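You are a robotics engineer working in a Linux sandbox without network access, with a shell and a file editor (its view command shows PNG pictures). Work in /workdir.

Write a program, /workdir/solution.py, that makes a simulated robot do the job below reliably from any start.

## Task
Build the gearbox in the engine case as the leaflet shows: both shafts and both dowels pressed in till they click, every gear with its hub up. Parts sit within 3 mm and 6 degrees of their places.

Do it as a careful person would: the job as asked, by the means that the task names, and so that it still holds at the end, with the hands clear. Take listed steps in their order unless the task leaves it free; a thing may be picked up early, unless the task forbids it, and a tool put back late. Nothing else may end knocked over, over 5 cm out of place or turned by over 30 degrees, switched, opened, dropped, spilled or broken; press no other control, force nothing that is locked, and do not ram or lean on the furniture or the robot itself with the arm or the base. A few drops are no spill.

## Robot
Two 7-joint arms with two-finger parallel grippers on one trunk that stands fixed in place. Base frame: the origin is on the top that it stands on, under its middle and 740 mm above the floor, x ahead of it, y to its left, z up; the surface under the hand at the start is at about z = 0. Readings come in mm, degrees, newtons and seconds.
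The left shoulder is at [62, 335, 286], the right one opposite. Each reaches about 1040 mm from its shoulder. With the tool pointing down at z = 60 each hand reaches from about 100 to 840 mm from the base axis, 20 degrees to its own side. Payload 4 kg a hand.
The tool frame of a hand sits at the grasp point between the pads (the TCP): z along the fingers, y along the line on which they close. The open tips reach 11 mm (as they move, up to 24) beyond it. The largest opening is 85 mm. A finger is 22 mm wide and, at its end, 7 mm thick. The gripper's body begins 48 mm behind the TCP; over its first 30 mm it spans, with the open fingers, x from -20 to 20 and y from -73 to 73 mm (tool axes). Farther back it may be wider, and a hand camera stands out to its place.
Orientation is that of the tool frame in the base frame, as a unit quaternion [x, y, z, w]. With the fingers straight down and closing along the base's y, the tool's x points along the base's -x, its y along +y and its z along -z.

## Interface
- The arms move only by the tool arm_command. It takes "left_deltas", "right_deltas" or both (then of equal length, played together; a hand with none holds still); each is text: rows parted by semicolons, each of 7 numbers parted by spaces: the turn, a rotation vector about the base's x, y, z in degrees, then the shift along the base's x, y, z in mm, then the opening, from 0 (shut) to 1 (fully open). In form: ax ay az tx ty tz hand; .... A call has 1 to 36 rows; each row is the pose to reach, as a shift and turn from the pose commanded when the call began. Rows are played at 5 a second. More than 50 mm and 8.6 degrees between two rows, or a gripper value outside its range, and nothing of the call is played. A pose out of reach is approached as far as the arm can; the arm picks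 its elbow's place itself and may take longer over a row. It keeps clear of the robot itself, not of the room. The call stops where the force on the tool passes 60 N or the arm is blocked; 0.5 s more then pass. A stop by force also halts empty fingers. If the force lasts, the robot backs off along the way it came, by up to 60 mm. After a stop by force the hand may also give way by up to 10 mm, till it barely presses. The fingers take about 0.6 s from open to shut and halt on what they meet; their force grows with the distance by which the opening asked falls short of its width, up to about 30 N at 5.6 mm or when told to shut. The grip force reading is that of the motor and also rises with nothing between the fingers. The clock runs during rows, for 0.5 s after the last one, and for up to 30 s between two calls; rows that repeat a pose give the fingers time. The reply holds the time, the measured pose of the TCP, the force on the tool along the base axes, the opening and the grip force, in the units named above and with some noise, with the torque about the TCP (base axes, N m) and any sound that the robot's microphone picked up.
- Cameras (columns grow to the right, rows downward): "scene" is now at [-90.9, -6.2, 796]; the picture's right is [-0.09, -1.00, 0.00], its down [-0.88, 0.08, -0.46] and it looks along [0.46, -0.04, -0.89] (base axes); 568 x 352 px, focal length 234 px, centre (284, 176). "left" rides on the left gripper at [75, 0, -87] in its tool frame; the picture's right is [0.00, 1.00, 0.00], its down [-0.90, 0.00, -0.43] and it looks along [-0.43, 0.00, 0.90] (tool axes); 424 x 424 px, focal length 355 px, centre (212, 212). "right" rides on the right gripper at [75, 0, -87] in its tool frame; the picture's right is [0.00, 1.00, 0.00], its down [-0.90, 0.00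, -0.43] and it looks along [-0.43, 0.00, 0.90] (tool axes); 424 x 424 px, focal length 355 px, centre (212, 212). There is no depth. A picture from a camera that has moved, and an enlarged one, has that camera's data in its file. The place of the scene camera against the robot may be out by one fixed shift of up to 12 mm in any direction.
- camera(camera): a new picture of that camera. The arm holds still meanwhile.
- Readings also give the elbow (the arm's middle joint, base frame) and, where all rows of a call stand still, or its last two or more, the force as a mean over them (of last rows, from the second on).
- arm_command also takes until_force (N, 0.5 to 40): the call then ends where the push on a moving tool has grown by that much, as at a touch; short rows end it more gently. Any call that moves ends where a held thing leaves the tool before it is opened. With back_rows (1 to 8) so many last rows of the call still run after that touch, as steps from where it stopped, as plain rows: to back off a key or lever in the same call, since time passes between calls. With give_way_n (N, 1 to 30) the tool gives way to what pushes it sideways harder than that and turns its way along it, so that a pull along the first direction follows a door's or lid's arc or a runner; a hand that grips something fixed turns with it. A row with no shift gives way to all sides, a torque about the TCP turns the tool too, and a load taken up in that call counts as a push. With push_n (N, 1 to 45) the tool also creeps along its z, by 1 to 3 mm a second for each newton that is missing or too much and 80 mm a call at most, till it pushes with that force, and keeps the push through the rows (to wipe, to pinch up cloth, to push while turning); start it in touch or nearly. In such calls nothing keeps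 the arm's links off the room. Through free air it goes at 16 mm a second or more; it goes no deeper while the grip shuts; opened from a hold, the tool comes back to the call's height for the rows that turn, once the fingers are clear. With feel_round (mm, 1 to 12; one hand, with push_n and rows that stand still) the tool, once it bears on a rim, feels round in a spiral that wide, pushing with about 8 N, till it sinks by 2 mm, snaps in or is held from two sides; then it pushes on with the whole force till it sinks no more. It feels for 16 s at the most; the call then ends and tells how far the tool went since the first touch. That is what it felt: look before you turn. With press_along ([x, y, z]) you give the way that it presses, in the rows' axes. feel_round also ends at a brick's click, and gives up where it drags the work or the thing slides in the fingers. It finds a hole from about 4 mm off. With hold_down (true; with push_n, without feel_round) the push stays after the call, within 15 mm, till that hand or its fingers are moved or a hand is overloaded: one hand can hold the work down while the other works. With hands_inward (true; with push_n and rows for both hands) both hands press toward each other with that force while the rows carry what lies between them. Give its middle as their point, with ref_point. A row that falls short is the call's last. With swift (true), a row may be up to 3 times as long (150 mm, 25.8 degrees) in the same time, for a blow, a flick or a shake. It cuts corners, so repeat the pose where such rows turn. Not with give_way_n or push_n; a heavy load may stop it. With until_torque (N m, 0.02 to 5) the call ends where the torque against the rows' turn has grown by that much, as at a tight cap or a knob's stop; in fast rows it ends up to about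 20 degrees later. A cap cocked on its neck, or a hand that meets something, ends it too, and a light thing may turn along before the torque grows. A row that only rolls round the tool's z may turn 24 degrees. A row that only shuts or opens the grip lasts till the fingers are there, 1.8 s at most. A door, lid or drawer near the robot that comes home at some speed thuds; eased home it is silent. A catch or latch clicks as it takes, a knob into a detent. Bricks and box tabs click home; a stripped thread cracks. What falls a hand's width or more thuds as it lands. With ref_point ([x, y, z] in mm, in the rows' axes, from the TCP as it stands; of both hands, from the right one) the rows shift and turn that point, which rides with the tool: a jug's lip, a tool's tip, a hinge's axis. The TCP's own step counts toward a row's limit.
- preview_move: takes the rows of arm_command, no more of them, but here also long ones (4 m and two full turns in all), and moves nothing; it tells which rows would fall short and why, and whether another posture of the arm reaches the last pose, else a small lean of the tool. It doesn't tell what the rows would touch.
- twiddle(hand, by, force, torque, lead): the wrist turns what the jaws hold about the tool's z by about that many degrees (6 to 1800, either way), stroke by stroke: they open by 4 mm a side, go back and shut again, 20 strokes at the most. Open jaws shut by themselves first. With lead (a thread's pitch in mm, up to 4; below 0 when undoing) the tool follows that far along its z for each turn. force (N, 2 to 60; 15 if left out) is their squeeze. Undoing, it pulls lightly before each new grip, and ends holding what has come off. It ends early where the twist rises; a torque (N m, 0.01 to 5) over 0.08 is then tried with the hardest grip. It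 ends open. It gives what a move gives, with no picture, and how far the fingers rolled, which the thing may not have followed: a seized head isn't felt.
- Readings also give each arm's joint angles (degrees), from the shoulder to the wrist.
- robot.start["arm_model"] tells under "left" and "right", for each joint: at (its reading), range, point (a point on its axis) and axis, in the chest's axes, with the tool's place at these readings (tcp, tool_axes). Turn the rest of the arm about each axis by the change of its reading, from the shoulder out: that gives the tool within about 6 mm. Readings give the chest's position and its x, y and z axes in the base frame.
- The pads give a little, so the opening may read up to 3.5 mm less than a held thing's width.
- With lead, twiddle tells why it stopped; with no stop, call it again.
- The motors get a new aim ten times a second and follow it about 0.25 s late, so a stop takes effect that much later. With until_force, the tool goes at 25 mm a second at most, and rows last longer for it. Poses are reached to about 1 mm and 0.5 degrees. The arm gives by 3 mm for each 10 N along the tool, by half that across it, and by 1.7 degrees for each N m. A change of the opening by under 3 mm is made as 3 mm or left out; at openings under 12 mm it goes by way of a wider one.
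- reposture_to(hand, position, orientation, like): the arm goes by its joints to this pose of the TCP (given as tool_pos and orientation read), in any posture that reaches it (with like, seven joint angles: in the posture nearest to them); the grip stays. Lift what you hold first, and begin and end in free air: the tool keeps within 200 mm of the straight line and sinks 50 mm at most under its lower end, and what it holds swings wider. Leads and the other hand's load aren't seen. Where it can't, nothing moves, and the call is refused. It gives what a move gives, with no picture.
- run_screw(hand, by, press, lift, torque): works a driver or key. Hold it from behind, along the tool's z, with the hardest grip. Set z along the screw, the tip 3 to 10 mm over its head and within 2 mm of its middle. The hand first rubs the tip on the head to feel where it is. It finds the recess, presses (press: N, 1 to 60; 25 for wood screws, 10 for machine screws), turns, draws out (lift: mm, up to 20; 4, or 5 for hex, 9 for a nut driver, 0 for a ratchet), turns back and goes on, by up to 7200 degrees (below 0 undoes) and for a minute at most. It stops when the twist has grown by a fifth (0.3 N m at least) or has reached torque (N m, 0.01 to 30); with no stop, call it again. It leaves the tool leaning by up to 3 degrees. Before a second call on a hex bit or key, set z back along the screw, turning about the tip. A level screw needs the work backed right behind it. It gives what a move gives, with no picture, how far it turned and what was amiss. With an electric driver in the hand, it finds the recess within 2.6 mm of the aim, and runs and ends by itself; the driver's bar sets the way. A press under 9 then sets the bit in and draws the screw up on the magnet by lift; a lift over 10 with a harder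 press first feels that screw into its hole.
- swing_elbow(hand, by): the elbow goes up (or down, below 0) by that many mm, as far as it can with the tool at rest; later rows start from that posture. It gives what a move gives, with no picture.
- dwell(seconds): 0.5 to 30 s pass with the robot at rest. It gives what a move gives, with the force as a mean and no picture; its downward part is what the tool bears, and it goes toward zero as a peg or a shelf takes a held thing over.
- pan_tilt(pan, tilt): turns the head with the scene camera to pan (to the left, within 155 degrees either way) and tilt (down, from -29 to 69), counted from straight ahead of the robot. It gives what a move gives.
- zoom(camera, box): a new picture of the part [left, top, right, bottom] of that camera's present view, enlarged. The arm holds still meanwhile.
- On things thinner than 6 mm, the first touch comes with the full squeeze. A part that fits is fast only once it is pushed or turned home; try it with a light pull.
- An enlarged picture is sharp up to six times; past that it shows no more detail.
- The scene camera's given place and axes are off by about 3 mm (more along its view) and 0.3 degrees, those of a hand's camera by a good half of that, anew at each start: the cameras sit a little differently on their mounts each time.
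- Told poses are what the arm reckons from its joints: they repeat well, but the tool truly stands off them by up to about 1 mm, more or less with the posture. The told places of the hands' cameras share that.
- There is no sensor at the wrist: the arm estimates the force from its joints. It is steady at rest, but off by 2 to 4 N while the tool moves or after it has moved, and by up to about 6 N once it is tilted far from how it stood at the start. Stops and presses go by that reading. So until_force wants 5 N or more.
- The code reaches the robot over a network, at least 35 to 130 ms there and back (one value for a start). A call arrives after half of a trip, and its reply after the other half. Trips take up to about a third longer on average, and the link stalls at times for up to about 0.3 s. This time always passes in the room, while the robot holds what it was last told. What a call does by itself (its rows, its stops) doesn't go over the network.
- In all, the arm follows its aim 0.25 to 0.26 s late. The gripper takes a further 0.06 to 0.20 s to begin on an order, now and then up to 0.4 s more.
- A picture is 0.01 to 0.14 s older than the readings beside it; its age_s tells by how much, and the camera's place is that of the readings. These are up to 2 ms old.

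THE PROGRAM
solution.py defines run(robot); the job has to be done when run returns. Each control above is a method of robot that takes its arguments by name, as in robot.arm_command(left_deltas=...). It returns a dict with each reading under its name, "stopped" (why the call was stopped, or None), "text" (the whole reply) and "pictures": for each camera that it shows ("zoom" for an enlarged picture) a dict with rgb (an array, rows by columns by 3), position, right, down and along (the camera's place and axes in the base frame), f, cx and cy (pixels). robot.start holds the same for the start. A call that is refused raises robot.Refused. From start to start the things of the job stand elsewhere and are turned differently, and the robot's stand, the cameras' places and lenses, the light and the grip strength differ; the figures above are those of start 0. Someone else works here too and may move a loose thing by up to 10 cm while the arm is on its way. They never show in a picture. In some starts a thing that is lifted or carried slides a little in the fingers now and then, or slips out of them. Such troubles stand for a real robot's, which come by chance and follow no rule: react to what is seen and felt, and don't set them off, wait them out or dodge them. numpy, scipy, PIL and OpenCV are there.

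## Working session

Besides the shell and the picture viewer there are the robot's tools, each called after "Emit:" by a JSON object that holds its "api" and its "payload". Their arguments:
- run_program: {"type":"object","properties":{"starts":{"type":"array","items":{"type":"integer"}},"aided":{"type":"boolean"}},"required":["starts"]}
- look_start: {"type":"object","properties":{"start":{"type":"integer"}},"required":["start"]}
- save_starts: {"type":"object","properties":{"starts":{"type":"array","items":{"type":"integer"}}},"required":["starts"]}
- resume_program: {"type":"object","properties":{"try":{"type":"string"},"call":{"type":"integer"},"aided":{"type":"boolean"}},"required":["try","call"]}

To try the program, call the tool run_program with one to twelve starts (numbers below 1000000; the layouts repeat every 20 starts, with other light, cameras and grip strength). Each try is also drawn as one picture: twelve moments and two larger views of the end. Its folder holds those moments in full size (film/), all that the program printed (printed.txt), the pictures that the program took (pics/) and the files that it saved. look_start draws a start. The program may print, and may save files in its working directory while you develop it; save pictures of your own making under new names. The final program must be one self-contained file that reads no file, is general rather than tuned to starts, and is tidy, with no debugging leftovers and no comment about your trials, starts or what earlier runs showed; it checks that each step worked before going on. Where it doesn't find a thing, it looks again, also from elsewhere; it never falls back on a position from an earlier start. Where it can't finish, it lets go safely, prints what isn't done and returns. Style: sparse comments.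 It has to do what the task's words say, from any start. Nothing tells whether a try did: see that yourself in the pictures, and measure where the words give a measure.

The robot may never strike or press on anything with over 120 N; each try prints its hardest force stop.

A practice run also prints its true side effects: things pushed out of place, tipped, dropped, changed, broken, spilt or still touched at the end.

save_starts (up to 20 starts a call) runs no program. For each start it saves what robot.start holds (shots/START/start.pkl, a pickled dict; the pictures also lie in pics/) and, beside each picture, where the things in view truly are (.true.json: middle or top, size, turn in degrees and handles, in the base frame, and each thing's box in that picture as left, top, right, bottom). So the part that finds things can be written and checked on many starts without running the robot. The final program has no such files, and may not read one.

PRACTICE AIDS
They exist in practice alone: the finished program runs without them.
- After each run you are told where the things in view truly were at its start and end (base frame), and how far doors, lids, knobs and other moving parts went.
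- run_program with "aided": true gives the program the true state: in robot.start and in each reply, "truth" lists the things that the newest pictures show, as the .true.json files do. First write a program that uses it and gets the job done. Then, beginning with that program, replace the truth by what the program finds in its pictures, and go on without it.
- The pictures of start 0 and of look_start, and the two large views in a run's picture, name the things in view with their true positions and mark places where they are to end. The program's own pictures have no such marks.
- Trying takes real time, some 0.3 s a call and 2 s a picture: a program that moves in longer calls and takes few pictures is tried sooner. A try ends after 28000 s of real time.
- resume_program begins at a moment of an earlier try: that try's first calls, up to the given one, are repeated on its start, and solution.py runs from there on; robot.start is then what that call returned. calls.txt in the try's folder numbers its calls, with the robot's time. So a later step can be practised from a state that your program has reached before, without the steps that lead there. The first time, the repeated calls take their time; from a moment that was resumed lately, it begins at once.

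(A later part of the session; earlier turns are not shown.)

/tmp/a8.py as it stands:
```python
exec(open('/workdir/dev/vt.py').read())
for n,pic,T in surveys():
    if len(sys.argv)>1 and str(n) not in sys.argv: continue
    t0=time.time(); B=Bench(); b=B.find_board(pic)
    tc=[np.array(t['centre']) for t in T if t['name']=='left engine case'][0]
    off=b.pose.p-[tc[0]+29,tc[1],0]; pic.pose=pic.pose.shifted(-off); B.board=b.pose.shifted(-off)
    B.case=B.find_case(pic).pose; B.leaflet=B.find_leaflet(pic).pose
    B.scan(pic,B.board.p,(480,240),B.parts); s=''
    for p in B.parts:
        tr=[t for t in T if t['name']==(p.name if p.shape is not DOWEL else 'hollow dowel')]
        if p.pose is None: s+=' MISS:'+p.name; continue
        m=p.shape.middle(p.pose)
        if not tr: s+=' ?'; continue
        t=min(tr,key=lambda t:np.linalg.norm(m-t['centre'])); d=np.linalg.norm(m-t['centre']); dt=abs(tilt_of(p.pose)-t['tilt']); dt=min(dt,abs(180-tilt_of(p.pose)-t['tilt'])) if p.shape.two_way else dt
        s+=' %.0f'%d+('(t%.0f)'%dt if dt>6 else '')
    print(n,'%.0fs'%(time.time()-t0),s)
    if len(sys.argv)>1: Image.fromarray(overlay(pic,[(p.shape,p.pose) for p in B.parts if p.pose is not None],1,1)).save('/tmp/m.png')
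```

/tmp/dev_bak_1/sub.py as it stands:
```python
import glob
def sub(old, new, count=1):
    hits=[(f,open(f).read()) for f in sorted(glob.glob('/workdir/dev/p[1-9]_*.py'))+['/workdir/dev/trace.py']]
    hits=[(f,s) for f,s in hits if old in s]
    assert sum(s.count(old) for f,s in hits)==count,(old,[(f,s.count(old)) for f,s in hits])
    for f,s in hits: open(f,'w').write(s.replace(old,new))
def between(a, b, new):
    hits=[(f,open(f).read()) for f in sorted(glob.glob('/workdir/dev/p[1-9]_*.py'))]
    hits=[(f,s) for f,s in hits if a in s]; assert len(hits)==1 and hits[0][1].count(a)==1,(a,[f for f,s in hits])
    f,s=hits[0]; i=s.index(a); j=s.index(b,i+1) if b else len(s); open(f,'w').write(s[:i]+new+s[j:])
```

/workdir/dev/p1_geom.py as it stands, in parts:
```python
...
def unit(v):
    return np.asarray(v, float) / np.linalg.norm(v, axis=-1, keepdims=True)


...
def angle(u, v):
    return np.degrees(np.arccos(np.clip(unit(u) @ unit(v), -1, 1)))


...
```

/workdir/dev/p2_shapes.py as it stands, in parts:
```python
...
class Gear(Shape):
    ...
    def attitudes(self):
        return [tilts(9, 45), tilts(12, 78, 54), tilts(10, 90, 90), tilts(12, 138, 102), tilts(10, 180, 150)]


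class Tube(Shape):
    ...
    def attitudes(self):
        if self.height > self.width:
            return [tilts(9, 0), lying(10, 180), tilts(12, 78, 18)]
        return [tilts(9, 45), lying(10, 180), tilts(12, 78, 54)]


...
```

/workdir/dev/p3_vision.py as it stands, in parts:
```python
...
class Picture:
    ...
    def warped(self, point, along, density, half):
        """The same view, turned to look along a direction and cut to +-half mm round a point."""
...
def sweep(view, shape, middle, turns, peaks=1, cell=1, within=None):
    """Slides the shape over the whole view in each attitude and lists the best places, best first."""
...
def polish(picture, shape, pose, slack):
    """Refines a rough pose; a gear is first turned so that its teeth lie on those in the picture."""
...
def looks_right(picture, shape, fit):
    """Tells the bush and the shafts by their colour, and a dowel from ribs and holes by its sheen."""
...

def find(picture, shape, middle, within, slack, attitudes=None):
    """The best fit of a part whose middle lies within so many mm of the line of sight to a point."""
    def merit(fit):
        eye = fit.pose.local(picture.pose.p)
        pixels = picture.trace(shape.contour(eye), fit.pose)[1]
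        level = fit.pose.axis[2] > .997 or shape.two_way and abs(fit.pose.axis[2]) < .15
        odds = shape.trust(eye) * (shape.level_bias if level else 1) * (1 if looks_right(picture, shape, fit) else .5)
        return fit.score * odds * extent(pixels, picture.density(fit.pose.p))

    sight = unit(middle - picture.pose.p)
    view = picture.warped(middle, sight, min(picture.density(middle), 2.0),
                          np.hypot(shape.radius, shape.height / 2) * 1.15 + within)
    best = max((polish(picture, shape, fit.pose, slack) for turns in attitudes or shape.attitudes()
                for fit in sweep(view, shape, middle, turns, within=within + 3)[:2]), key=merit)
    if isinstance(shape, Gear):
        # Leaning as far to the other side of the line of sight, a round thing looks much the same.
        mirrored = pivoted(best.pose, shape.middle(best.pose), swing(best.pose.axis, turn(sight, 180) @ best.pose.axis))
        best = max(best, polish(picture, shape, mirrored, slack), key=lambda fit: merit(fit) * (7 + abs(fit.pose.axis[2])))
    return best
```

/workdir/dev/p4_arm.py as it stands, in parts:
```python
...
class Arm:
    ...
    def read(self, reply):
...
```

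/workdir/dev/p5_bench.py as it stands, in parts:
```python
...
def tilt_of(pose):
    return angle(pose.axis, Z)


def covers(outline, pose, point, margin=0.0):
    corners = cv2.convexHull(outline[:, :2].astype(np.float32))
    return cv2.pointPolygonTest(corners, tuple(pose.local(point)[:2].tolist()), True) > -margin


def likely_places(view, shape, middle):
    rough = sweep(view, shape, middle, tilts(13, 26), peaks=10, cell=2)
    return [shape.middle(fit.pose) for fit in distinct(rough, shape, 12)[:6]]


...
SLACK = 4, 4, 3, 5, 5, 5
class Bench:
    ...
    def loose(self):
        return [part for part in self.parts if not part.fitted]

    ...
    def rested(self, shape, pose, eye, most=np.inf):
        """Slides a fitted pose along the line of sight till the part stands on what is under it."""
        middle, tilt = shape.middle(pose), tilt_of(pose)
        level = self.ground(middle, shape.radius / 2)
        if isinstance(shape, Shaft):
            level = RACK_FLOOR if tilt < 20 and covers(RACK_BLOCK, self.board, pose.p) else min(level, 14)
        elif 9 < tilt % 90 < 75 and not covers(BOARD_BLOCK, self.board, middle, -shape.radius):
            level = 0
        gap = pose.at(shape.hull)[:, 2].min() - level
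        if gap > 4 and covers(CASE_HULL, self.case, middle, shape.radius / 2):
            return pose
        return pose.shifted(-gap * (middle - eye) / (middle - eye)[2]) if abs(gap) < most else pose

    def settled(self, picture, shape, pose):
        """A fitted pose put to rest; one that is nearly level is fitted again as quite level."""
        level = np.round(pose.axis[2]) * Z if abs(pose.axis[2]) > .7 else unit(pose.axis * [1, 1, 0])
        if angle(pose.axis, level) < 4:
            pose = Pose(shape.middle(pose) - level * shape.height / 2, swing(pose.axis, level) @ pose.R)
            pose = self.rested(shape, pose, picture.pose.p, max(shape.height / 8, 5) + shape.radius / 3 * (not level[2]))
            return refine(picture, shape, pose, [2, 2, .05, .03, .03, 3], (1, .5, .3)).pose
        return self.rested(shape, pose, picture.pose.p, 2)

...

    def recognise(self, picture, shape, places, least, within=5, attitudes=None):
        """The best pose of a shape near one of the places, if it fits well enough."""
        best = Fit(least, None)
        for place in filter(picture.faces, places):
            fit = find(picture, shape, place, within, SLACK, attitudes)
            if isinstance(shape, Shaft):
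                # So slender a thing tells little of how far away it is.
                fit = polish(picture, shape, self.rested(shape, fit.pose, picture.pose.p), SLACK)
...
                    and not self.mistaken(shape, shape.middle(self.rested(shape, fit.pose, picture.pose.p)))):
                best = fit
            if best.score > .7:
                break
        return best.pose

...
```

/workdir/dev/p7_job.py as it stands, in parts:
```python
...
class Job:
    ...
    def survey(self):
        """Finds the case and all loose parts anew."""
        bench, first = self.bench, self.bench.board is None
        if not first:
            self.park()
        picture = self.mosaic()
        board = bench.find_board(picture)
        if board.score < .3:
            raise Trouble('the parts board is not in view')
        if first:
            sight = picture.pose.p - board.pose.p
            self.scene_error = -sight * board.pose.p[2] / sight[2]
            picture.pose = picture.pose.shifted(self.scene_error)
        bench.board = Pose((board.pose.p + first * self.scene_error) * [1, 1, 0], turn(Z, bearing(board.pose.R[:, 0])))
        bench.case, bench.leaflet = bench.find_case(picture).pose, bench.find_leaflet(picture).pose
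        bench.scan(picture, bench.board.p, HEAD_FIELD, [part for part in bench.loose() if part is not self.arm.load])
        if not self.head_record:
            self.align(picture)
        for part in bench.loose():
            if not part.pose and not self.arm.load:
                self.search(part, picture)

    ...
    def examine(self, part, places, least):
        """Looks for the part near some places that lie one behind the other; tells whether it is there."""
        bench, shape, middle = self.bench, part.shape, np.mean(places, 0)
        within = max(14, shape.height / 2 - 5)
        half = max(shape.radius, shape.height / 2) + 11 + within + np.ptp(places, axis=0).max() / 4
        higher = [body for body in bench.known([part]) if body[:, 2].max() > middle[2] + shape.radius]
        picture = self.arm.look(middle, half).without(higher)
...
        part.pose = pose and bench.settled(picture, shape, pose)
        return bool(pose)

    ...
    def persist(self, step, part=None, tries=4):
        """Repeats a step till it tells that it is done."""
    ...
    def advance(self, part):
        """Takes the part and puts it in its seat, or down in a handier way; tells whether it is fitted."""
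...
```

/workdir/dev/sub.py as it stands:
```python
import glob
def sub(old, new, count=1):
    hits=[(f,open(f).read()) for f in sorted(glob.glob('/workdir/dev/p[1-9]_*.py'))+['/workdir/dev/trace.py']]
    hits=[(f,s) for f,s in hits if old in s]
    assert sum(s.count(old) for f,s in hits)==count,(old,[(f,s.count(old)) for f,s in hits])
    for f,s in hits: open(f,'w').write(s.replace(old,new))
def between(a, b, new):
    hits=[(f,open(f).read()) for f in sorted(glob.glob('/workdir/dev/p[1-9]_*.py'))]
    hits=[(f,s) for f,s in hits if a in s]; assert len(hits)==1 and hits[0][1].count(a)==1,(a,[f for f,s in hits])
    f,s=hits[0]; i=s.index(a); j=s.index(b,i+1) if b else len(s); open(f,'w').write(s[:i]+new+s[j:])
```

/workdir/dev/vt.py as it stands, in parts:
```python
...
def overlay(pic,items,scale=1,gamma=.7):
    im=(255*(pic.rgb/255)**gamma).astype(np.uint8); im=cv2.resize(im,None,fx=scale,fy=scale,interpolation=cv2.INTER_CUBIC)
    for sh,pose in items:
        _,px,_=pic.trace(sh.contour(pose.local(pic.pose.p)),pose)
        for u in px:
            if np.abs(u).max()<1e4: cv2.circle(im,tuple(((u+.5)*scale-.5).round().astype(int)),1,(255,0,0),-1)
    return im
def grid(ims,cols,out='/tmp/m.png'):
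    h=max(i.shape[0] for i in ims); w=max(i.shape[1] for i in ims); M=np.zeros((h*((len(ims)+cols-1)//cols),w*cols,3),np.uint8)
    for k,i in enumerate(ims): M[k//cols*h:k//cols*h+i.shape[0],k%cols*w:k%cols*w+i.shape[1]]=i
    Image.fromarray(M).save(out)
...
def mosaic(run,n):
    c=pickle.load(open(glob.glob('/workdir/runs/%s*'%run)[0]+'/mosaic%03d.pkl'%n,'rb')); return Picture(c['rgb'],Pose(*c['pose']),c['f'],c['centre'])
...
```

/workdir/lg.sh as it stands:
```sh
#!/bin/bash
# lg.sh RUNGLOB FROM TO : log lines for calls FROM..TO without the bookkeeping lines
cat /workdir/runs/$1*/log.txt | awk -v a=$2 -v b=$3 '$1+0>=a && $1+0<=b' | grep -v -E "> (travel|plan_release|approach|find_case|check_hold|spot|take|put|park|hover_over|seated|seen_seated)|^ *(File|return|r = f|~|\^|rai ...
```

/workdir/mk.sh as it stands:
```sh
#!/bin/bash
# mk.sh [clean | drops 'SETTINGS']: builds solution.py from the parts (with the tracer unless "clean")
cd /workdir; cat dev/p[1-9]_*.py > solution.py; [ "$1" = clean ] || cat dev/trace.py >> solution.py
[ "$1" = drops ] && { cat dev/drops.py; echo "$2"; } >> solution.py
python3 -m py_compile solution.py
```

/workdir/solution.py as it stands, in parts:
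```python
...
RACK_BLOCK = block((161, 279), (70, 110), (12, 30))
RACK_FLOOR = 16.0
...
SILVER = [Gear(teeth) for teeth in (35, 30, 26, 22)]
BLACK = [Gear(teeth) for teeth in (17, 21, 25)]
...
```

View /tmp/m.png

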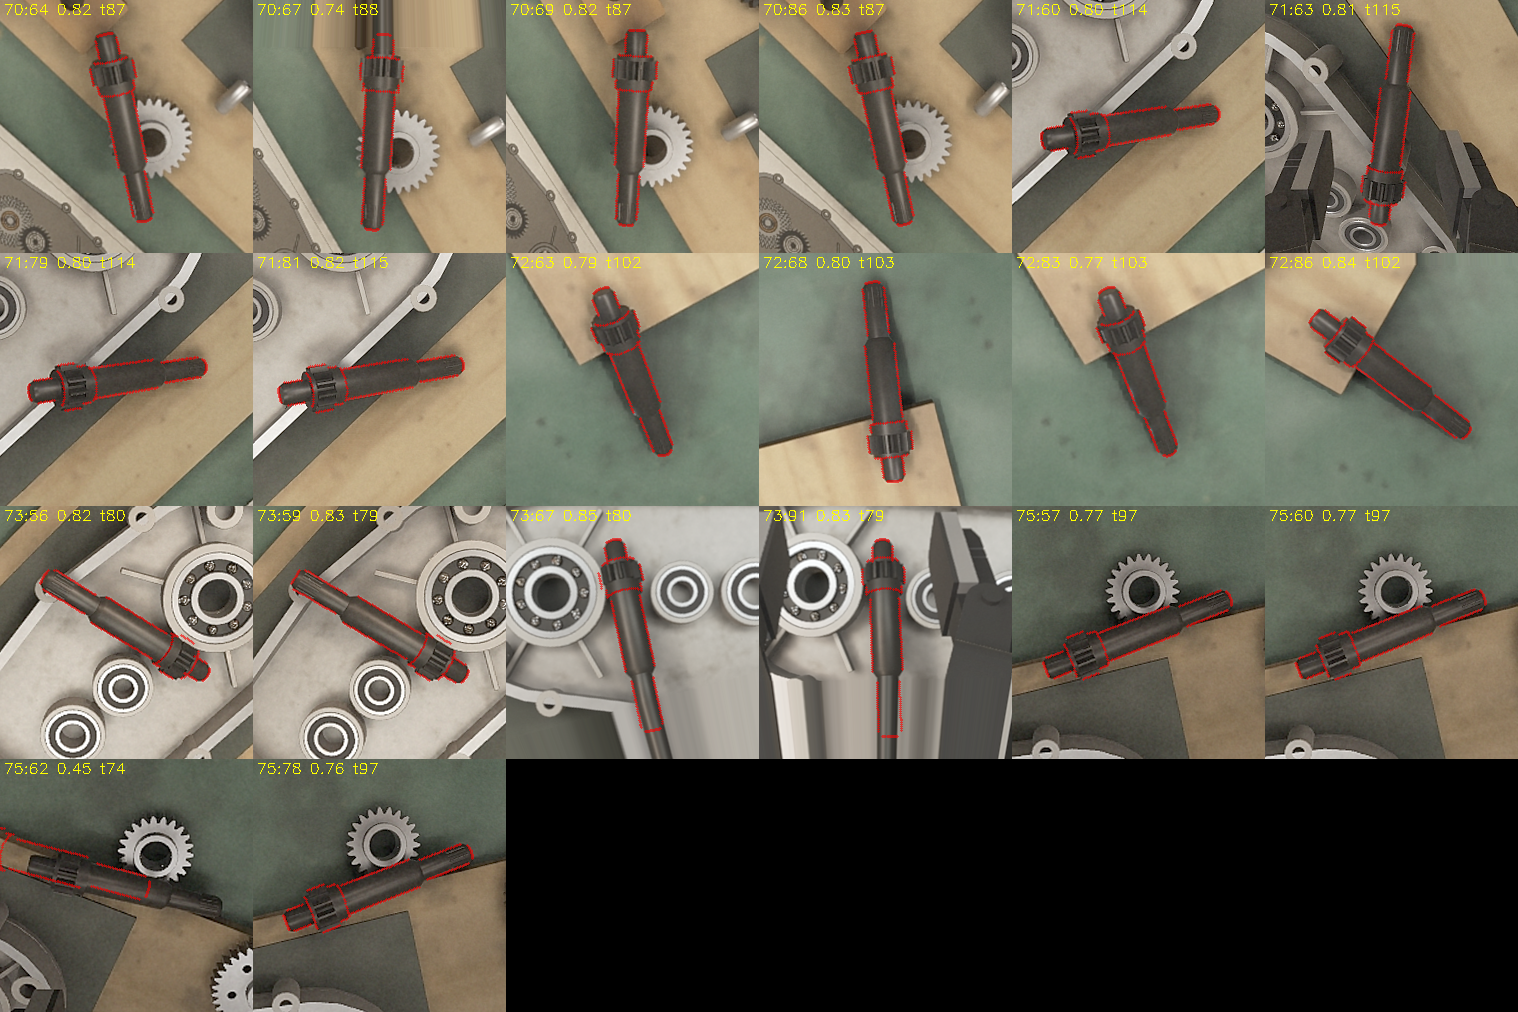

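```bash
cd /workdir; cat > /tmp/ed6.py <<'E'
exec(open('/workdir/dev/sub.py').read())
sub("""            if isinstance(shape, Shaft):
                # So slender a thing tells little of how far away it is.
""","""            if isinstance(shape, Shaft) and tilt_of(fit.pose) < 20:
                # Seen along its length, a shaft tells little of how far away it is.
""")
sub("""            level = RACK_FLOOR if tilt < 20 and covers(RACK_BLOCK, self.board, pose.p) else min(level, 14)
""","""            if tilt > 20:
                return pose
            level = RACK_FLOOR if covers(RACK_BLOCK, self.board, pose.p) else min(level, 14)
""")
sub("        if angle(pose.axis, level) < 4:\n","        if angle(pose.axis, level) < 4 and (level[2] or not isinstance(shape, Shaft)):\n")
sub("max(shape.height / 8, 5) + shape.radius / 3 * (not level[2]))","max(shape.height / 8, 5) if level[2] else 5 + shape.radius / 3)")
sub("def find(picture, shape, middle, within, slack, attitudes=None):","def find(picture, shape, middle, within, slack, attitudes=None, guess=None):")
sub("""    best = max((polish(picture, shape, fit.pose, slack) for turns in attitudes or shape.attitudes()
                for fit in sweep(view, shape, middle, turns, within=within + 3)[:2]), key=merit)
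""","""    rough = [fit.pose for turns in attitudes or shape.attitudes()
             for fit in sweep(view, shape, middle, turns, within=within + 3)[:2]]
    best = max((polish(picture, shape, pose, slack) for pose in rough + [guess] * bool(guess)), key=merit)
""")
sub("within=5, attitudes=None):","within=5, attitudes=None, guess=None):")
sub("fit = find(picture, shape, place, within, SLACK, attitudes)","fit = find(picture, shape, place, within, SLACK, attitudes, guess)")
sub("pose = bench.recognise(picture, shape, places, least, within)","pose = bench.recognise(picture, shape, places, least, within, guess=part.pose)")
E
python3 /tmp/ed6.py; grep -n "small black gear (\|second dowel (\|second dowel None" runs/027_start72/log.txt | cut -c1-120; cat > /tmp/e10.py <<'E'
exec(open('/workdir/dev/vt.py').read())
m=mosaic('027_start72',19); ims=[]
for c in ([490,-194,15],[486,175,18],[292,-185,17]):
    c=np.array(c,float); ims.append(overlay(m.warped(c,unit(c-m.pose.p),3,60),[]))
    f=find(m,BLACK[0],c,8,SLACK,BLACK[0].attitudes()[:1]); print(f.score,tilt_of(f.pose)); ims.append(overlay(m.warped(c,unit(c-m.pose.p),3,60),[(BLACK[0],f.pose)]))
grid(ims,4)
E
python3 /tmp/e10.py
```

```text
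45: 35  84.0      small black gear (array([493.6, 173. ,  15.5]), 39)
52: 35  84.0      second dowel (array([ 292.1, -185.3,   17.1]), 91)
108: 63 130.8       small black gear (array([493.6, 173. ,  15.5]), 39)
115: 63 130.8       second dowel (array([ 292.1, -185.3,   17.1]), 91)
274:144 264.5       small black gear (array([493.6, 173. ,  15.5]), 39)
281:144 264.5       second dowel (array([ 292.1, -185.3,   17.1]), 91)
0.4401069442498853 38.39727567408408
0.269054336686742 17.712629281612287
0.2717669212187989 55.60190891393786
```

View /tmp/m.png

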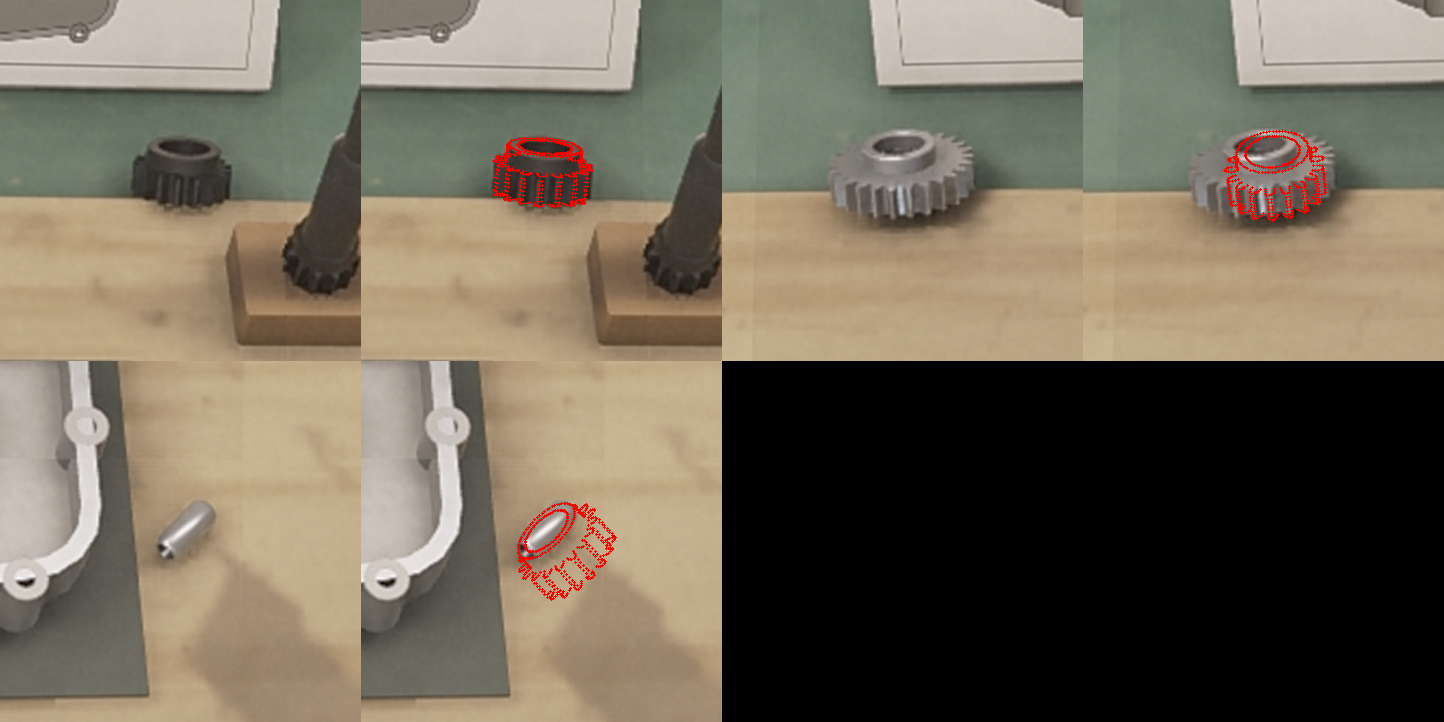

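```bash
cd /workdir; cat > /tmp/ed7.py <<'E'
exec(open('/workdir/dev/sub.py').read())
sub("""def likely_places(view""","""def outdone(picture, shape, fit):
    \"\"\"Whether a gear of another size fits better in the same place.\"\"\"
    rivals = [gear for gear in SILVER + BLACK if gear is not shape and isinstance(shape, Gear) and fit.score < .72]
    return any(polish(picture, gear, fit.pose, SLACK).score > fit.score + .05 for gear in rivals)


def likely_places(view""")
sub("if (fit.score > best.score and looks_right(picture, shape, fit)\n","if (fit.score > best.score and looks_right(picture, shape, fit) and not outdone(picture, shape, fit)\n")
sub("""        for part in bench.loose():
            if not part.pose and not self.arm.load:""","""        for part in sorted(bench.loose(), key=lambda part: -part.shape.radius):
            if not part.pose and not self.arm.load:""")
E
python3 /tmp/ed7.py; python3 /tmp/a8.py 20 24 27; cat > /tmp/shaft.txt <<'E'
SEED=0; IN_CASE=.25; FLIP=0; DROP_CHANCE=dict(Gear=0, Tube=0, Dowel=0, Shaft=1)
def _b(self):
    for a in self.arms: self.persist(a.wake)
    self.persist(self.survey)
    for part in self.bench.parts[:2]:
        for a in self.arms: a.clicked = False
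        self.persist(lambda: self.advance(part), part, 20)
Job.build = _b
E
./mk.sh drops "$(cat /tmp/shaft.txt)"
```

```text
20 7s  1 2 1 1 0 1 1 0 1 2 0 2
24 7s  2 3 3 3 1 2 3 2 1 3 1 3
27 12s  1 1 1 1 1 1 1 1 1 1 1 1
```

Emit:
{"api": "run_program", "payload": {"starts": [70,71,72,73,75], "aided": true}}

```text
start 70: the program ran to its end; ended at 449 s after 232 calls; force stops 0; side effects: gb lay is still touched; picture: runs/028_start70/film.png
truly, at the start (base frame, mm): largest silver gear middle [194.0, 416.0, 14.0], turned -166.0 degrees; small black gear middle [366.0, -44.0, 20.0], turned 77.0 degrees; large silver gear middle [367.0, 342.0, 20.0], turned 32.0 degrees; middle black gear middle [177.0, -195.0, 8.0], turned -22.0 degrees; small silver gear middle [467.0, 8.0, 20.0], turned 98.0 degrees; large black gear middle [197.0, 84.0, 8.0], turned 83.0 degrees; smallest silver gear middle [183.0, 323.0, 8.0], turned -14.0 degrees; bronze bush middle [298.0, -233.0, 18.0], turned 85.0 degrees; black main shaft middle [440.0, -80.0, 71.0], turned -90.0 degrees; silver countershaft middle [440.0, -140.0, 71.0], turned -90.0 degrees; hollow dowel middle [416.0, 24.0, 19.0], turned -85.0 degrees; hollow dowel middle [507.0, 175.0, 5.0], turned -47.0 degrees; left engine case middle [321.0, 110.0, 27.0], turned -90.0 degrees; gearbox parts board middle [350.0, 110.0, 15.0], turned -90.0 degrees; orange shop t-shirt middle [408.0, 683.0, 44.0], its own corners (two of the hem, then the upper outer ends) [[400.0, 777.0, 3.0], [426.0, 673.0, 2.0], [279.0, 764.0, 12.0], [467.0, 752.0, 1.0]], the middle of its top edge [376.0, 573.0, 5.0], 12% lying open; gearbox leaflet middle [625.0, 110.0, 133.0], turned -90.0 degrees
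truly, at the end (base frame, mm): largest silver gear middle [194.0, 416.0, 14.0], turned -166.0 degrees; small black gear middle [366.0, -44.0, 20.0], turned 77.0 degrees; large silver gear middle [367.0, 342.0, 20.0], turned 32.0 degrees; middle black gear middle [177.0, -195.0, 8.0], turned -22.0 degrees; small silver gear middle [467.0, 8.0, 20.0], turned 98.0 degrees; large black gear middle [197.0, 84.0, 8.0], turned 83.0 degrees; smallest silver gear middle [183.0, 323.0, 8.0], turned -14.0 degrees; bronze bush middle [298.0, -233.0, 18.0], turned 85.0 degrees; black main shaft middle [325.0, 88.0, 75.0], turned 97.0 degrees; silver countershaft middle [310.0, 51.0, 223.0], turned -26.0 degrees; hollow dowel middle [416.0, 24.0, 19.0], turned -85.0 degrees; left engine case middle [321.0, 110.0, 27.0], turned -90.0 degrees; gearbox parts board middle [350.0, 110.0, 15.0], turned -90.0 degrees; gearbox leaflet middle [625.0, 110.0, 133.0], turned -90.0 degrees
SystemError: too many troubles
fitted 1, 232 calls, sim 449 s, real 243 s ['48:drop black main sha', '48:dropped', '69:something is in way of black main shaft', '119:drop silver counter', '119:dropped', '155:silver countershaft has been moved', '174:silver countershaft is not where it was', '204:no free way for left arm', '218:no free way for left arm', '232:no free way for left arm']

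start 71: the program ran to its end; ended at 237 s after 142 calls; force stops 0; side effects: none; picture: runs/028_start71/film.png
truly, at the start (base frame, mm): largest silver gear middle [153.0, 183.0, 16.0], turned -11.0 degrees; small black gear middle [429.0, -122.0, 20.0], turned 14.0 degrees; large silver gear middle [418.0, 202.0, 20.0], turned -14.0 degrees; middle black gear middle [153.0, -327.0, 14.0], turned -57.0 degrees; small silver gear middle [295.0, 157.0, 20.0], turned -172.0 degrees; large black gear middle [148.0, 12.0, 14.0], turned -152.0 degrees; smallest silver gear middle [192.0, 294.0, 20.0], turned -18.0 degrees; bronze bush middle [439.0, -320.0, 12.0], turned -21.0 degrees; black main shaft middle [390.0, -230.0, 71.0], turned -90.0 degrees; silver countershaft middle [390.0, -290.0, 71.0], turned -90.0 degrees; hollow dowel middle [382.0, -190.0, 17.0], turned -30.0 degrees; gearbox leaflet middle [575.0, -40.0, 133.0], turned -90.0 degrees; gearbox parts board middle [300.0, -40.0, 15.0], turned -90.0 degrees; left engine case middle [271.0, -40.0, 27.0], turned -90.0 degrees; orange shop t-shirt middle [357.0, 533.0, 44.0], its own corners (two of the hem, then the upper outer ends) [[349.0, 627.0, 3.0], [376.0, 523.0, 2.0], [229.0, 614.0, 12.0], [417.0, 602.0, 1.0]], the middle of its top edge [326.0, 423.0, 5.0], 12% lying open
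truly, at the end (base frame, mm): largest silver gear middle [153.0, 183.0, 16.0], turned -11.0 degrees; small black gear middle [441.0, -129.0, 14.0], turned -11.0 degrees; large silver gear middle [418.0, 202.0, 20.0], turned -14.0 degrees; middle black gear middle [153.0, -327.0, 14.0], turned -57.0 degrees; small silver gear middle [295.0, 157.0, 20.0], turned -172.0 degrees; large black gear middle [148.0, 12.0, 14.0], turned -152.0 degrees; smallest silver gear middle [192.0, 294.0, 20.0], turned -18.0 degrees; bronze bush middle [439.0, -320.0, 12.0], turned -21.0 degrees; black main shaft middle [423.0, -36.0, 21.0], turned -78.0 degrees; silver countershaft middle [390.0, -290.0, 71.0], turned -90.0 degrees; hollow dowel middle [382.0, -190.0, 17.0], turned -30.0 degrees; gearbox leaflet middle [575.0, -40.0, 133.0], turned -90.0 degrees; gearbox parts board middle [300.0, -40.0, 15.0], turned -90.0 degrees; left engine case middle [271.0, -40.0, 27.0], turned -90.0 degrees; orange shop t-shirt middle [357.0, 533.0, 44.0], its own corners (two of the hem, then the upper outer ends) [[349.0, 627.0, 3.0], [376.0, 523.0, 2.0], [229.0, 614.0, 12.0], [417.0, 602.0, 1.0]], the middle of its top edge [326.0, 423.0, 5.0], 12% lying open
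SystemError: too many troubles
fitted 0, 142 calls, sim 237 s, real 138 s ['90:black main shaft slipped out', '108:no way to take black main shaft', '125:no way to take black main shaft', '142:no way to take black main shaft']

start 72: the program ran to its end; ended at 307 s after 163 calls; force stops 0; side effects: none; picture: runs/028_start72/film.png
truly, at the start (base frame, mm): largest silver gear middle [170.0, 128.0, 8.0], turned -23.0 degrees; small black gear middle [490.0, -194.0, 15.0], turned -40.0 degrees; large silver gear middle [346.0, 331.0, 15.0], turned 118.0 degrees; middle black gear middle [268.0, -300.0, 20.0], turned -122.0 degrees; small silver gear middle [486.0, 175.0, 18.0], turned 176.0 degrees; large black gear middle [177.0, -78.0, 8.0], turned 119.0 degrees; smallest silver gear middle [207.0, 262.0, 15.0], turned -177.0 degrees; bronze bush middle [416.0, -370.0, 18.0], turned 85.0 degrees; black main shaft middle [440.0, -230.0, 71.0], turned -90.0 degrees; silver countershaft middle [440.0, -290.0, 71.0], turned -90.0 degrees; hollow dowel middle [503.0, 22.0, 5.0], turned -165.0 degrees; left engine case middle [321.0, -40.0, 27.0], turned -90.0 degrees; gearbox parts board middle [350.0, -40.0, 15.0], turned -90.0 degrees; gearbox leaflet middle [628.0, -20.0, 133.0], turned -90.0 degrees
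truly, at the end (base frame, mm): largest silver gear middle [170.0, 128.0, 8.0], turned -23.0 degrees; small black gear middle [490.0, -194.0, 15.0], turned -40.0 degrees; large silver gear middle [346.0, 331.0, 15.0], turned 118.0 degrees; middle black gear middle [268.0, -300.0, 20.0], turned -122.0 degrees; small silver gear middle [486.0, 175.0, 18.0], turned 176.0 degrees; large black gear middle [177.0, -78.0, 8.0], turned 119.0 degrees; smallest silver gear middle [207.0, 262.0, 15.0], turned -177.0 degrees; bronze bush middle [416.0, -370.0, 18.0], turned 85.0 degrees; black main shaft middle [325.0, -62.0, 75.0], turned 105.0 degrees; silver countershaft middle [325.0, -103.0, 75.0], turned 104.0 degrees; hollow dowel middle [503.0, 22.0, 5.0], turned -165.0 degrees; orange shop t-shirt middle [407.0, 533.0, 44.0], its own corners (two of the hem, then the upper outer ends) [[399.0, 627.0, 3.0], [426.0, 523.0, 2.0], [279.0, 614.0, 12.0], [467.0, 602.0, 1.0]], the middle of its top edge [376.0, 423.0, 5.0], 12% lying open
Not fitted: largest silver gear, large silver gear, small black gear, small silver gear, middle black gear, smallest silver gear, large black gear, bronze bush, first dowel, second dowel
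fitted 2, 163 calls, sim 307 s, real 178 s ['38:black main shaft slipped out', '65:drop black main sha', '65:dropped', '121:drop silver counter', '121:dropped']

start 73: the program ran to its end; ended at 393 s after 210 calls; force stops 0; side effects: none; picture: runs/028_start73/film.png
truly, at the start (base frame, mm): largest silver gear middle [230.0, 222.0, 20.0], turned 82.0 degrees; small black gear middle [473.0, -137.0, 20.0], turned -143.0 degrees; large silver gear middle [432.0, 219.0, 20.0], turned 101.0 degrees; middle black gear middle [211.0, -322.0, 16.0], turned -54.0 degrees; small silver gear middle [434.0, 62.0, 21.0], turned 167.0 degrees; large black gear middle [174.0, -119.0, 8.0], turned 80.0 degrees; smallest silver gear middle [237.0, 294.0, 20.0], turned 159.0 degrees; bronze bush middle [297.0, -424.0, 6.0], turned 25.0 degrees; black main shaft middle [440.0, -230.0, 71.0], turned -90.0 degrees; silver countershaft middle [440.0, -290.0, 71.0], turned -90.0 degrees; hollow dowel middle [404.0, 117.0, 17.0], turned 135.0 degrees; hollow dowel middle [468.0, 119.0, 17.0], turned 177.0 degrees; left engine case middle [321.0, -40.0, 27.0], turned -90.0 degrees; gearbox parts board middle [350.0, -40.0, 15.0], turned -90.0 degrees; gearbox leaflet middle [628.0, -20.0, 133.0], turned -89.0 degrees
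truly, at the end (base frame, mm): largest silver gear middle [230.0, 222.0, 20.0], turned 82.0 degrees; small black gear middle [473.0, -137.0, 20.0], turned -143.0 degrees; large silver gear middle [432.0, 219.0, 20.0], turned 101.0 degrees; middle black gear middle [211.0, -322.0, 16.0], turned -54.0 degrees; small silver gear middle [434.0, 62.0, 21.0], turned 167.0 degrees; large black gear middle [174.0, -119.0, 8.0], turned 80.0 degrees; smallest silver gear middle [237.0, 294.0, 20.0], turned 159.0 degrees; bronze bush middle [297.0, -424.0, 6.0], turned 25.0 degrees; black main shaft middle [326.0, -62.0, 75.0], turned 72.0 degrees; silver countershaft middle [326.0, -103.0, 75.0], turned 63.0 degrees; hollow dowel middle [404.0, 117.0, 17.0], turned 134.0 degrees; hollow dowel middle [468.0, 119.0, 17.0], turned 177.0 degrees; orange shop t-shirt middle [408.0, 533.0, 44.0], its own corners (two of the hem, then the upper outer ends) [[400.0, 627.0, 3.0], [426.0, 523.0, 2.0], [279.0, 614.0, 12.0], [467.0, 602.0, 1.0]], the middle of its top edge [376.0, 423.0, 5.0], 12% lying open
Not fitted: largest silver gear, large silver gear, small black gear, small silver gear, middle black gear, smallest silver gear, large black gear, bronze bush, first dowel, second dowel
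fitted 2, 210 calls, sim 393 s, real 209 s ['37:drop black main sha', '37:dropped', '101:drop silver counter', '101:dropped']

start 75: the program ran to its end; ended at 337 s after 181 calls; force stops 0; side effects: none; picture: runs/028_start75/film.png
truly, at the start (base frame, mm): largest silver gear middle [246.0, 279.0, 20.0], turned -178.0 degrees; small black gear middle [472.0, -74.0, 20.0], turned -35.0 degrees; large silver gear middle [371.0, 417.0, 18.0], turned 98.0 degrees; middle black gear middle [256.0, -263.0, 20.0], turned -176.0 degrees; small silver gear middle [487.0, 148.0, 17.0], turned 16.0 degrees; large black gear middle [205.0, -13.0, 15.0], turned 164.0 degrees; smallest silver gear middle [204.0, 186.0, 14.0], turned 57.0 degrees; bronze bush middle [394.0, -201.0, 18.0], turned -164.0 degrees; black main shaft middle [440.0, -130.0, 71.0], turned -90.0 degrees; silver countershaft middle [440.0, -190.0, 71.0], turned -90.0 degrees; hollow dowel middle [489.0, 16.0, 5.0], turned -162.0 degrees; hollow dowel middle [341.0, 201.0, 18.0], turned -1.0 degrees; left engine case middle [321.0, 60.0, 27.0], turned -90.0 degrees; gearbox parts board middle [350.0, 60.0, 15.0], turned -90.0 degrees; gearbox leaflet middle [625.0, 60.0, 133.0], turned -90.0 degrees
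truly, at the end (base frame, mm): largest silver gear middle [246.0, 279.0, 20.0], turned -178.0 degrees; small black gear middle [472.0, -74.0, 20.0], turned -35.0 degrees; large silver gear middle [371.0, 418.0, 18.0], turned 98.0 degrees; middle black gear middle [256.0, -263.0, 20.0], turned -176.0 degrees; small silver gear middle [487.0, 148.0, 17.0], turned 16.0 degrees; large black gear middle [205.0, -13.0, 15.0], turned 164.0 degrees; smallest silver gear middle [194.0, 184.0, 8.0], turned 53.0 degrees; bronze bush middle [394.0, -201.0, 18.0], turned -164.0 degrees; black main shaft middle [325.0, 38.0, 75.0], turned -79.0 degrees; silver countershaft middle [325.0, -3.0, 75.0], turned 107.0 degrees; hollow dowel middle [489.0, 16.0, 5.0], turned -162.0 degrees; hollow dowel middle [341.0, 201.0, 18.0], turned -1.0 degrees; orange shop t-shirt middle [407.0, 633.0, 44.0], its own corners (two of the hem, then the upper outer ends) [[399.0, 727.0, 3.0], [426.0, 623.0, 2.0], [279.0, 714.0, 12.0], [467.0, 702.0, 1.0]], the middle of its top edge [375.0, 523.0, 5.0], 12% lying open
Not fitted: largest silver gear, large silver gear, small black gear, small silver gear, middle black gear, smallest silver gear, large black gear, bronze bush, first dowel, second dowel
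fitted 2, 181 calls, sim 337 s, real 178 s ['42:drop black main sha', '42:dropped', '138:drop silver counter', '138:dropped']
```

```bash
cd /workdir; ./lg.sh 028_start70 64 70 170 | grep -v "rep \|> \|array"; echo ..; ./lg.sh 028_start70 150 204 170 | grep -v "rep \|> \|array" | cut -c1-150; echo; ./lg.sh 028_start71 26 108 150 | grep -v "rep \|> \|array\|~" 
```

```text
 64 145.8 . arm l [438.1 -57.6 184.5] az-90 t0.2 F [0. 0.4 2.2] w 50.4 
 65 145.8 ~ find 0.84 [438.3 -60.4 84.9] moved [-0.3 -3.1 13.9] tilt 0.2
 65 145.8 ~ polish 0.85 [438.3 -60.3 84.4] moved [ 0. -5.2 13.4] tilt 0.3
 65 145.8 ~ refine 0.70 [438.1 -54.6 71. ] moved [-0.2 0.5 0. ] tilt 0.0
 65 145.8 = True TRUE [437.0, -61.0, 85.0] t0 err [ 1.1 6.4 -14. ]
 66 150.7 . arm l [438.2 -54.6 184.6] az-90 t0.2 F [-2.3 1.4 2.9] w 30.4 
 66 150.7 = grasp 3.4 left [438.1 -54.6 84.5] w 16 open 30
 67 152.8 . arm l [437.8 -54.3 104.2] az-90 t0.2 F [-1.5 0.8 2.9] w 30.4 
 68 152.8 ~ polish 0.38 [438.3 -56.4 71.1] moved [ 0.2 -1.8 0.1] tilt 0.0
 69 155.1 . arm l {'uf': 8} [438.8 -56.7 92.1] az-90 t0.4 F [-1.6 -0.2 3.5] w 30.4 ['row 6 : FORCE']
 69 155.1 TROUBLE something is in the way of the black main shaft
 70 156.3 . arm l [438.5 -55.8 92.4] az-90 t0.3 F [-1.4 -1.2 2.6] w 40.3 
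..
150 303.4 . arm l [270.3 -86.9 83.7] az240 t8.4 F [-1.7 0.3 1.8] w 28.8 
151 305.6 . arm l [276.3 -76.8 233.8] az240 t0.1 F [-1.9 0.7 0.6] w 50.8 
152 305.6 ~ find 0.80 [273.6 -90.9 23.2] moved [ 4.3 -0.9 0.1] tilt 87.9
152 305.6 = True TRUE [272.0, -92.0, 21.0] t91 err [1.6 1.1 2.2]
153 310.1 . arm l [ 262.2 -109.6 93.5] az240 t33.1 F [ 0.4 -1.2 3.5] w 30.8 
153 310.1 = grasp 8.5 left [ 267.9 -100.7 42.7] w 16 open 30
154 311.6 . arm l [ 261.9 -109.9 59.1] az240 t32.9 F [-0.1 -1.9 2.8] w 30.8 
155 311.6 ~ polish 0.06 [273.1 -92.5 23.2] moved [-0.5 -1.6 -0. ] tilt 87.9
155 311.6 TROUBLE the silver countershaft has been moved
156 313.0 . arm l [ 261.9 -109.9 59.2] az240 t32.9 F [-0.1 -1.6 2.7] w 40.9 
157 314.1 . arm l [ 262. -109.8 70.3] az240 t32.9 F [-1. 0.4 0.1] w 40.9 
161 323.8 . arm l [150. 475.1 280. ] az20 t0.2 F [-1.8 1.3 4.1] w 40.9 
172 341.9 . arm l [ 262.7 -110. 93.4] az60 t32.9 F [-0.4 -1.2 2.8] w 50.8 
173 341.9 ~ find 0.45 [ 230.9 -124. 20.2] moved [-42.7 -33.2 -3. ] tilt 89.5
173 341.9 ~ find 0.36 [ 233.7 -112.7 30.2] moved [-39.8 -21.6 -3. ] tilt 92.9
173 341.9 ~ find 0.41 [ 228.7 -123.1 10.1] moved [-45.1 -32.5 -3.1] tilt 105.3
173 341.9 = False 
174 341.9 TROUBLE the silver countershaft is not where it was
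175 351.5 . arm l [ 262.7 -110. 93.3] az60 t32.9 F [-0.2 -1.2 2.9] w 60.8 
179 364.3 . arm l [150. 474.6 280.4] az20 t0.3 F [-1.6 1.1 2.4] w 60.8 
190 381.2 . arm l [ 234.5 -125.6 252.8] az195 t0.3 F [-0.9 1.1 0.8] w 84.8 
191 381.2 ~ find 0.74 [ 228.7 -180.4 22.8] moved [ -1.7 -46.6 4.8] tilt 87.2
191 381.2 = True TRUE [227.0, -180.0, 21.0] t91 err [ 1.7 -0.4 1.8]
194 392.0 . arm l [ 228.5 -180.4 91.5] az266 t0.3 F [0.5 0.9 1.6] w 50.8 
195 392.0 ~ find 0.82 [ 228.5 -179.4 22.1] moved [-0.2 1.1 -0.7] tilt 89.4
195 392.0 = True TRUE [227.0, -180.0, 21.0] t91 err [1.5 0.6 1.1]
196 397.6 . arm l [ 228.6 -179.5 90.3] az266 t0.3 F [-1.2 -0.2 0.9] w 30.8 
196 397.6 = grasp 3.1 left [ 228.5 -179.4 40.6] w 16 open 30
197 398.9 . arm l [ 228.9 -178.8 60.5] az266 t0.3 F [-2. 1.2 1.1] w 30.8 
198 398.9 ~ polish 0.65 [ 228.4 -179.2 22.1] moved [-0. 0.1 0.1] tilt 89.4
199 400.7 . arm l {'uf': 8} [ 228.7 -179.1 40.5] az266 t0.3 F [-2.3 0.9 2.4] w 30.8 
200 402.1 . arm l [ 228.6 -179.1 40.5] az267 t0.3 F [-1.9 1.7 0.9] w 16.7 
201 404.0 . arm l [ 228.4 -179. 81.1] az267 t0.3 F [-1. 0.6 1.2] w 16.7 
201 404.0 = fit 2.5 [306.7 52.5 75.1] open 29
203 408.6 . arm l [309.8 51.8 242.2] az-15 t0.0 F [-0.9 0.9 -1.2] w 16.7 
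204 408.6 ~ refine 0.83 [325.8 89.5 27.4] moved [1.6 0. 0.4] tilt 0.0
204 408.6 TROUBLE no free way for the left arm

 28 50.0 . arm r [ 405.6 -389.5 225.8] az15 t0.3 F [-0.5 -0.1 -1. ] w 85.3 
 30 52.5 . arm r [ 183.3 -387.4 225.3] az30 t0.2 F [ 3.4 0.4 -0.1] w 85.3 
 35 63.1 . arm r [223.8 277.1 207.9] az150 t20.0 F [1. 0.9 0.1] w 85.3 
 40 73.7 . arm r [ 150.1 -474.8 279.8] az-20 t0.1 F [ 1. 0.8 -1. ] w 85.3 
 42 78.1 . arm l [299.5 334.8 226. ] az-90 t0.1 F [0.4 0.6 2.3] w 85.3 
 44 80.0 . arm l [445.8 334.4 226.1] az-75 t0.2 F [ 0.1 -0.7 1.8] w 85.3 
 47 83.2 . arm l [445.1 154.6 226.1] az-75 t0.2 F [0.4 0.4 1.1] w 85.3 
 49 85.4 . arm l [303.3 154.3 226. ] az255 t0.1 F [ 0.1 -0.2 1.5] w 85.3 
 52 88.7 . arm l [162.6 147.1 225.8] az210 t0.2 F [0.3 0.8 1.4] w 85.3 
 55 92.1 . arm l [160. -29.3 226.7] az225 t0.2 F [ 0. 0.7 -0.4] w 85.3 
 57 94.1 . arm l [303.3 -25.1 226.1] az255 t0.3 F [-0.6 1.4 0.8] w 85.3 
 59 96.0 . arm l [449.6 -24.9 226.2] az270 t0.3 F [-0.4 0.6 0.6] w 85.3 
 63 104.3 . arm l [149.7 474.7 280.2] az20 t0.3 F [ 0.3 -0.1 1.1] w 85.3 
 65 109.0 . arm r [ 445.1 -234.4 225.8] az75 t0.3 F [-1.5 -1.8 -1.1] w 85.3 
 67 111.0 . arm r [ 298.7 -235.1 225.8] az90 t0.2 F [ 1.5 -0.5 -0.8] w 85.3 
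 70 114.7 . arm r [ 162.5 -227.5 225.8] az150 t0.2 F [-1. 0. 0.] w 85.3 
 74 121.2 . arm r [ 190.2 -359.2 218.1] az45 t20.0 F [-0.1 -1.2 0.2] w 85.3 
 76 123.8 . arm r [ 284.5 -396.4 226.1] az-15 t0.4 F [ 0.9 0.8 -1. ] w 85.3 
 78 125.7 . arm r [ 434.3 -396.2 225.8] az-15 t0.1 F [-0.8 -1. 0.7] w 85.3 
 79 125.7 second dowel None
 81 130.8 . arm r [ 389.5 -230.2 184.9] az60 t0.1 F [ 0.8 0.6 -0.4] w 50.0 
 82 130.8 = True TRUE [390.0, -230.0, 71.0] t0 err [-0.2 0.3 0. ]
 83 135.7 . arm r [ 389.5 -230.2 184.8] az60 t0.1 F [ 1. 0.6 -0.4] w 29.9 
 83 135.7 = grasp 3.4 right [ 389.8 -229.7 84.5] w 16 open 30
 84 137.6 . arm r [ 389.6 -229.5 103.9] az60 t0.1 F [0.8 0.6 0.3] w 29.9 
 86 139.2 . arm r {'uf': 8} [ 389.6 -229.4 84.3] az60 t0.1 F [0.4 0.8 0.9] w 29.9 
 87 140.4 . arm r [ 389.9 -229.4 84.4] az60 t0.1 F [0.5 0.8 0.7] w 16.7 
 88 142.1 . arm r [ 390.3 -229.7 125.1] az60 t0.1 F [ 0. -0.6 -1.3] w 16.7 
 89 143.1 . arm r [ 390.2 -229.6 149.7] az60 t0.1 F [ 0.6 -0.5 -1. ] w 16.7 
 90 145.4 TROUBLE the black main shaft slipped out
 91 146.9 . arm r [356.5 -94.1 176. ] az52 t0.2 F [-0.4 0.4 0.2] w 9.9 
 94 153.5 . arm r [ 150.2 -475.5 279.8] az-20 t0.2 F [1.1 0.3 0.7] w 9.9 
105 170.1 . arm r [377.3 -44.3 252.8] az135 t0.1 F [ 1.3 -0.4 0.3] w 85.3 
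106 170.1 = True TRUE [423.0, -36.0, 21.0] t93 err [-1. -1. -6.1]
107 174.9 . arm r [433. -47.5 224.8] az135 t0.1 F [-0.7 0.9 1.2] w 85.3 
108 174.9 = True TRUE [423.0, -36.0, 21.0] t93 err [-1.4 -1.4 -6.3]
108 174.9 TROUBLE no way to take the black main shaft
```

```bash
cd /workdir; ls runs | tr '\n' ' ' | sed 's/_start/:/g'; echo; for f in runs/*_start{11,31,51,71}/log.txt; do echo $f; grep -E "dowel (\(|None)" $f | head -4 | cut -c1-100; done 2>/dev/null; grep -A14 -n "^11\|start 11" layouts.txt | head -30
```

```text
002:1 003:0 004:0 005:0 006:0 007:0 008:0 009:0 010:20 010:21 011:22 011:23 011:24 011:25 011:26 011:27 011:28 011:29 011:30 012:0 013:0 014:0 015:0 016:0 017:0 018:0 018:2 019:1 019:2 019:3 019:4 019:5 019:6 020:3 020:4 020:5 020:6 020:7 020:8 021:10 021:11 021:12 021:6 021:7 021:9 022:10 022:11 022:13 022:14 022:15 022:16 022:17 022:18 022:19 023:11 023:13 023:15 023:17 023:19 023:40 023:41 023:42 023:44 023:45 024:46 024:47 024:48 024:49 024:50 024:52 024:54 024:55 025:46 025:47 025:48 025:49 025:50 025:52 025:54 025:55 026:60 026:61 026:62 026:63 026:64 026:65 026:66 026:67 026:68 026:69 027:70 027:71 027:72 027:73 027:74 027:75 028:70 028:71 028:72 028:73 028:75 
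runs/021_start11/log.txt
 24  44.1      first dowel (array([276.4, 100.5,  17.5]), 92)
 24  44.1      second dowel None
354 566.1        second dowel (array([ 382.5, -190.3,   17.9]), 95)
373 601.9        second dowel (array([ 381.7, -190.3,   17. ]), 90)
runs/022_start11/log.txt
 24  44.9      first dowel (array([ 380.8, -191.8,   17.1]), 89)
 24  44.9      second dowel (array([276.1, 100.3,  17.7]), 94)
222 358.2        first dowel (array([ 380.8, -191.8,   17.1]), 89)
222 358.2        second dowel (array([276.1, 100.3,  17.7]), 94)
runs/023_start11/log.txt
 83 139.7      first dowel (array([276.2, 100.5,  17.7]), 94)
 83 139.7      second dowel None
353 584.0       second dowel (array([ 381.1, -191.7,   17.2]), 89)
runs/*_start31/log.txt
runs/*_start51/log.txt
runs/027_start71/log.txt
 26  45.6      first dowel (array([ 378.3, -188.6,   17.2]), 91)
 26  45.6      second dowel (array([276.2, 101.8,  17.7]), 94)
 60  95.9       first dowel (array([ 378.3, -188.6,   17.2]), 91)
 60  95.9       second dowel (array([276.2, 101.8,  17.7]), 94)
runs/028_start71/log.txt
 79 125.7      first dowel (array([275.9, 101.6,  17.6]), 93)
 79 125.7      second dowel None
106 170.1       first dowel (array([275.9, 101.6,  17.6]), 93)
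106 170.1       second dowel (array([ 381.2, -190.5,   17. ]), 90)
```

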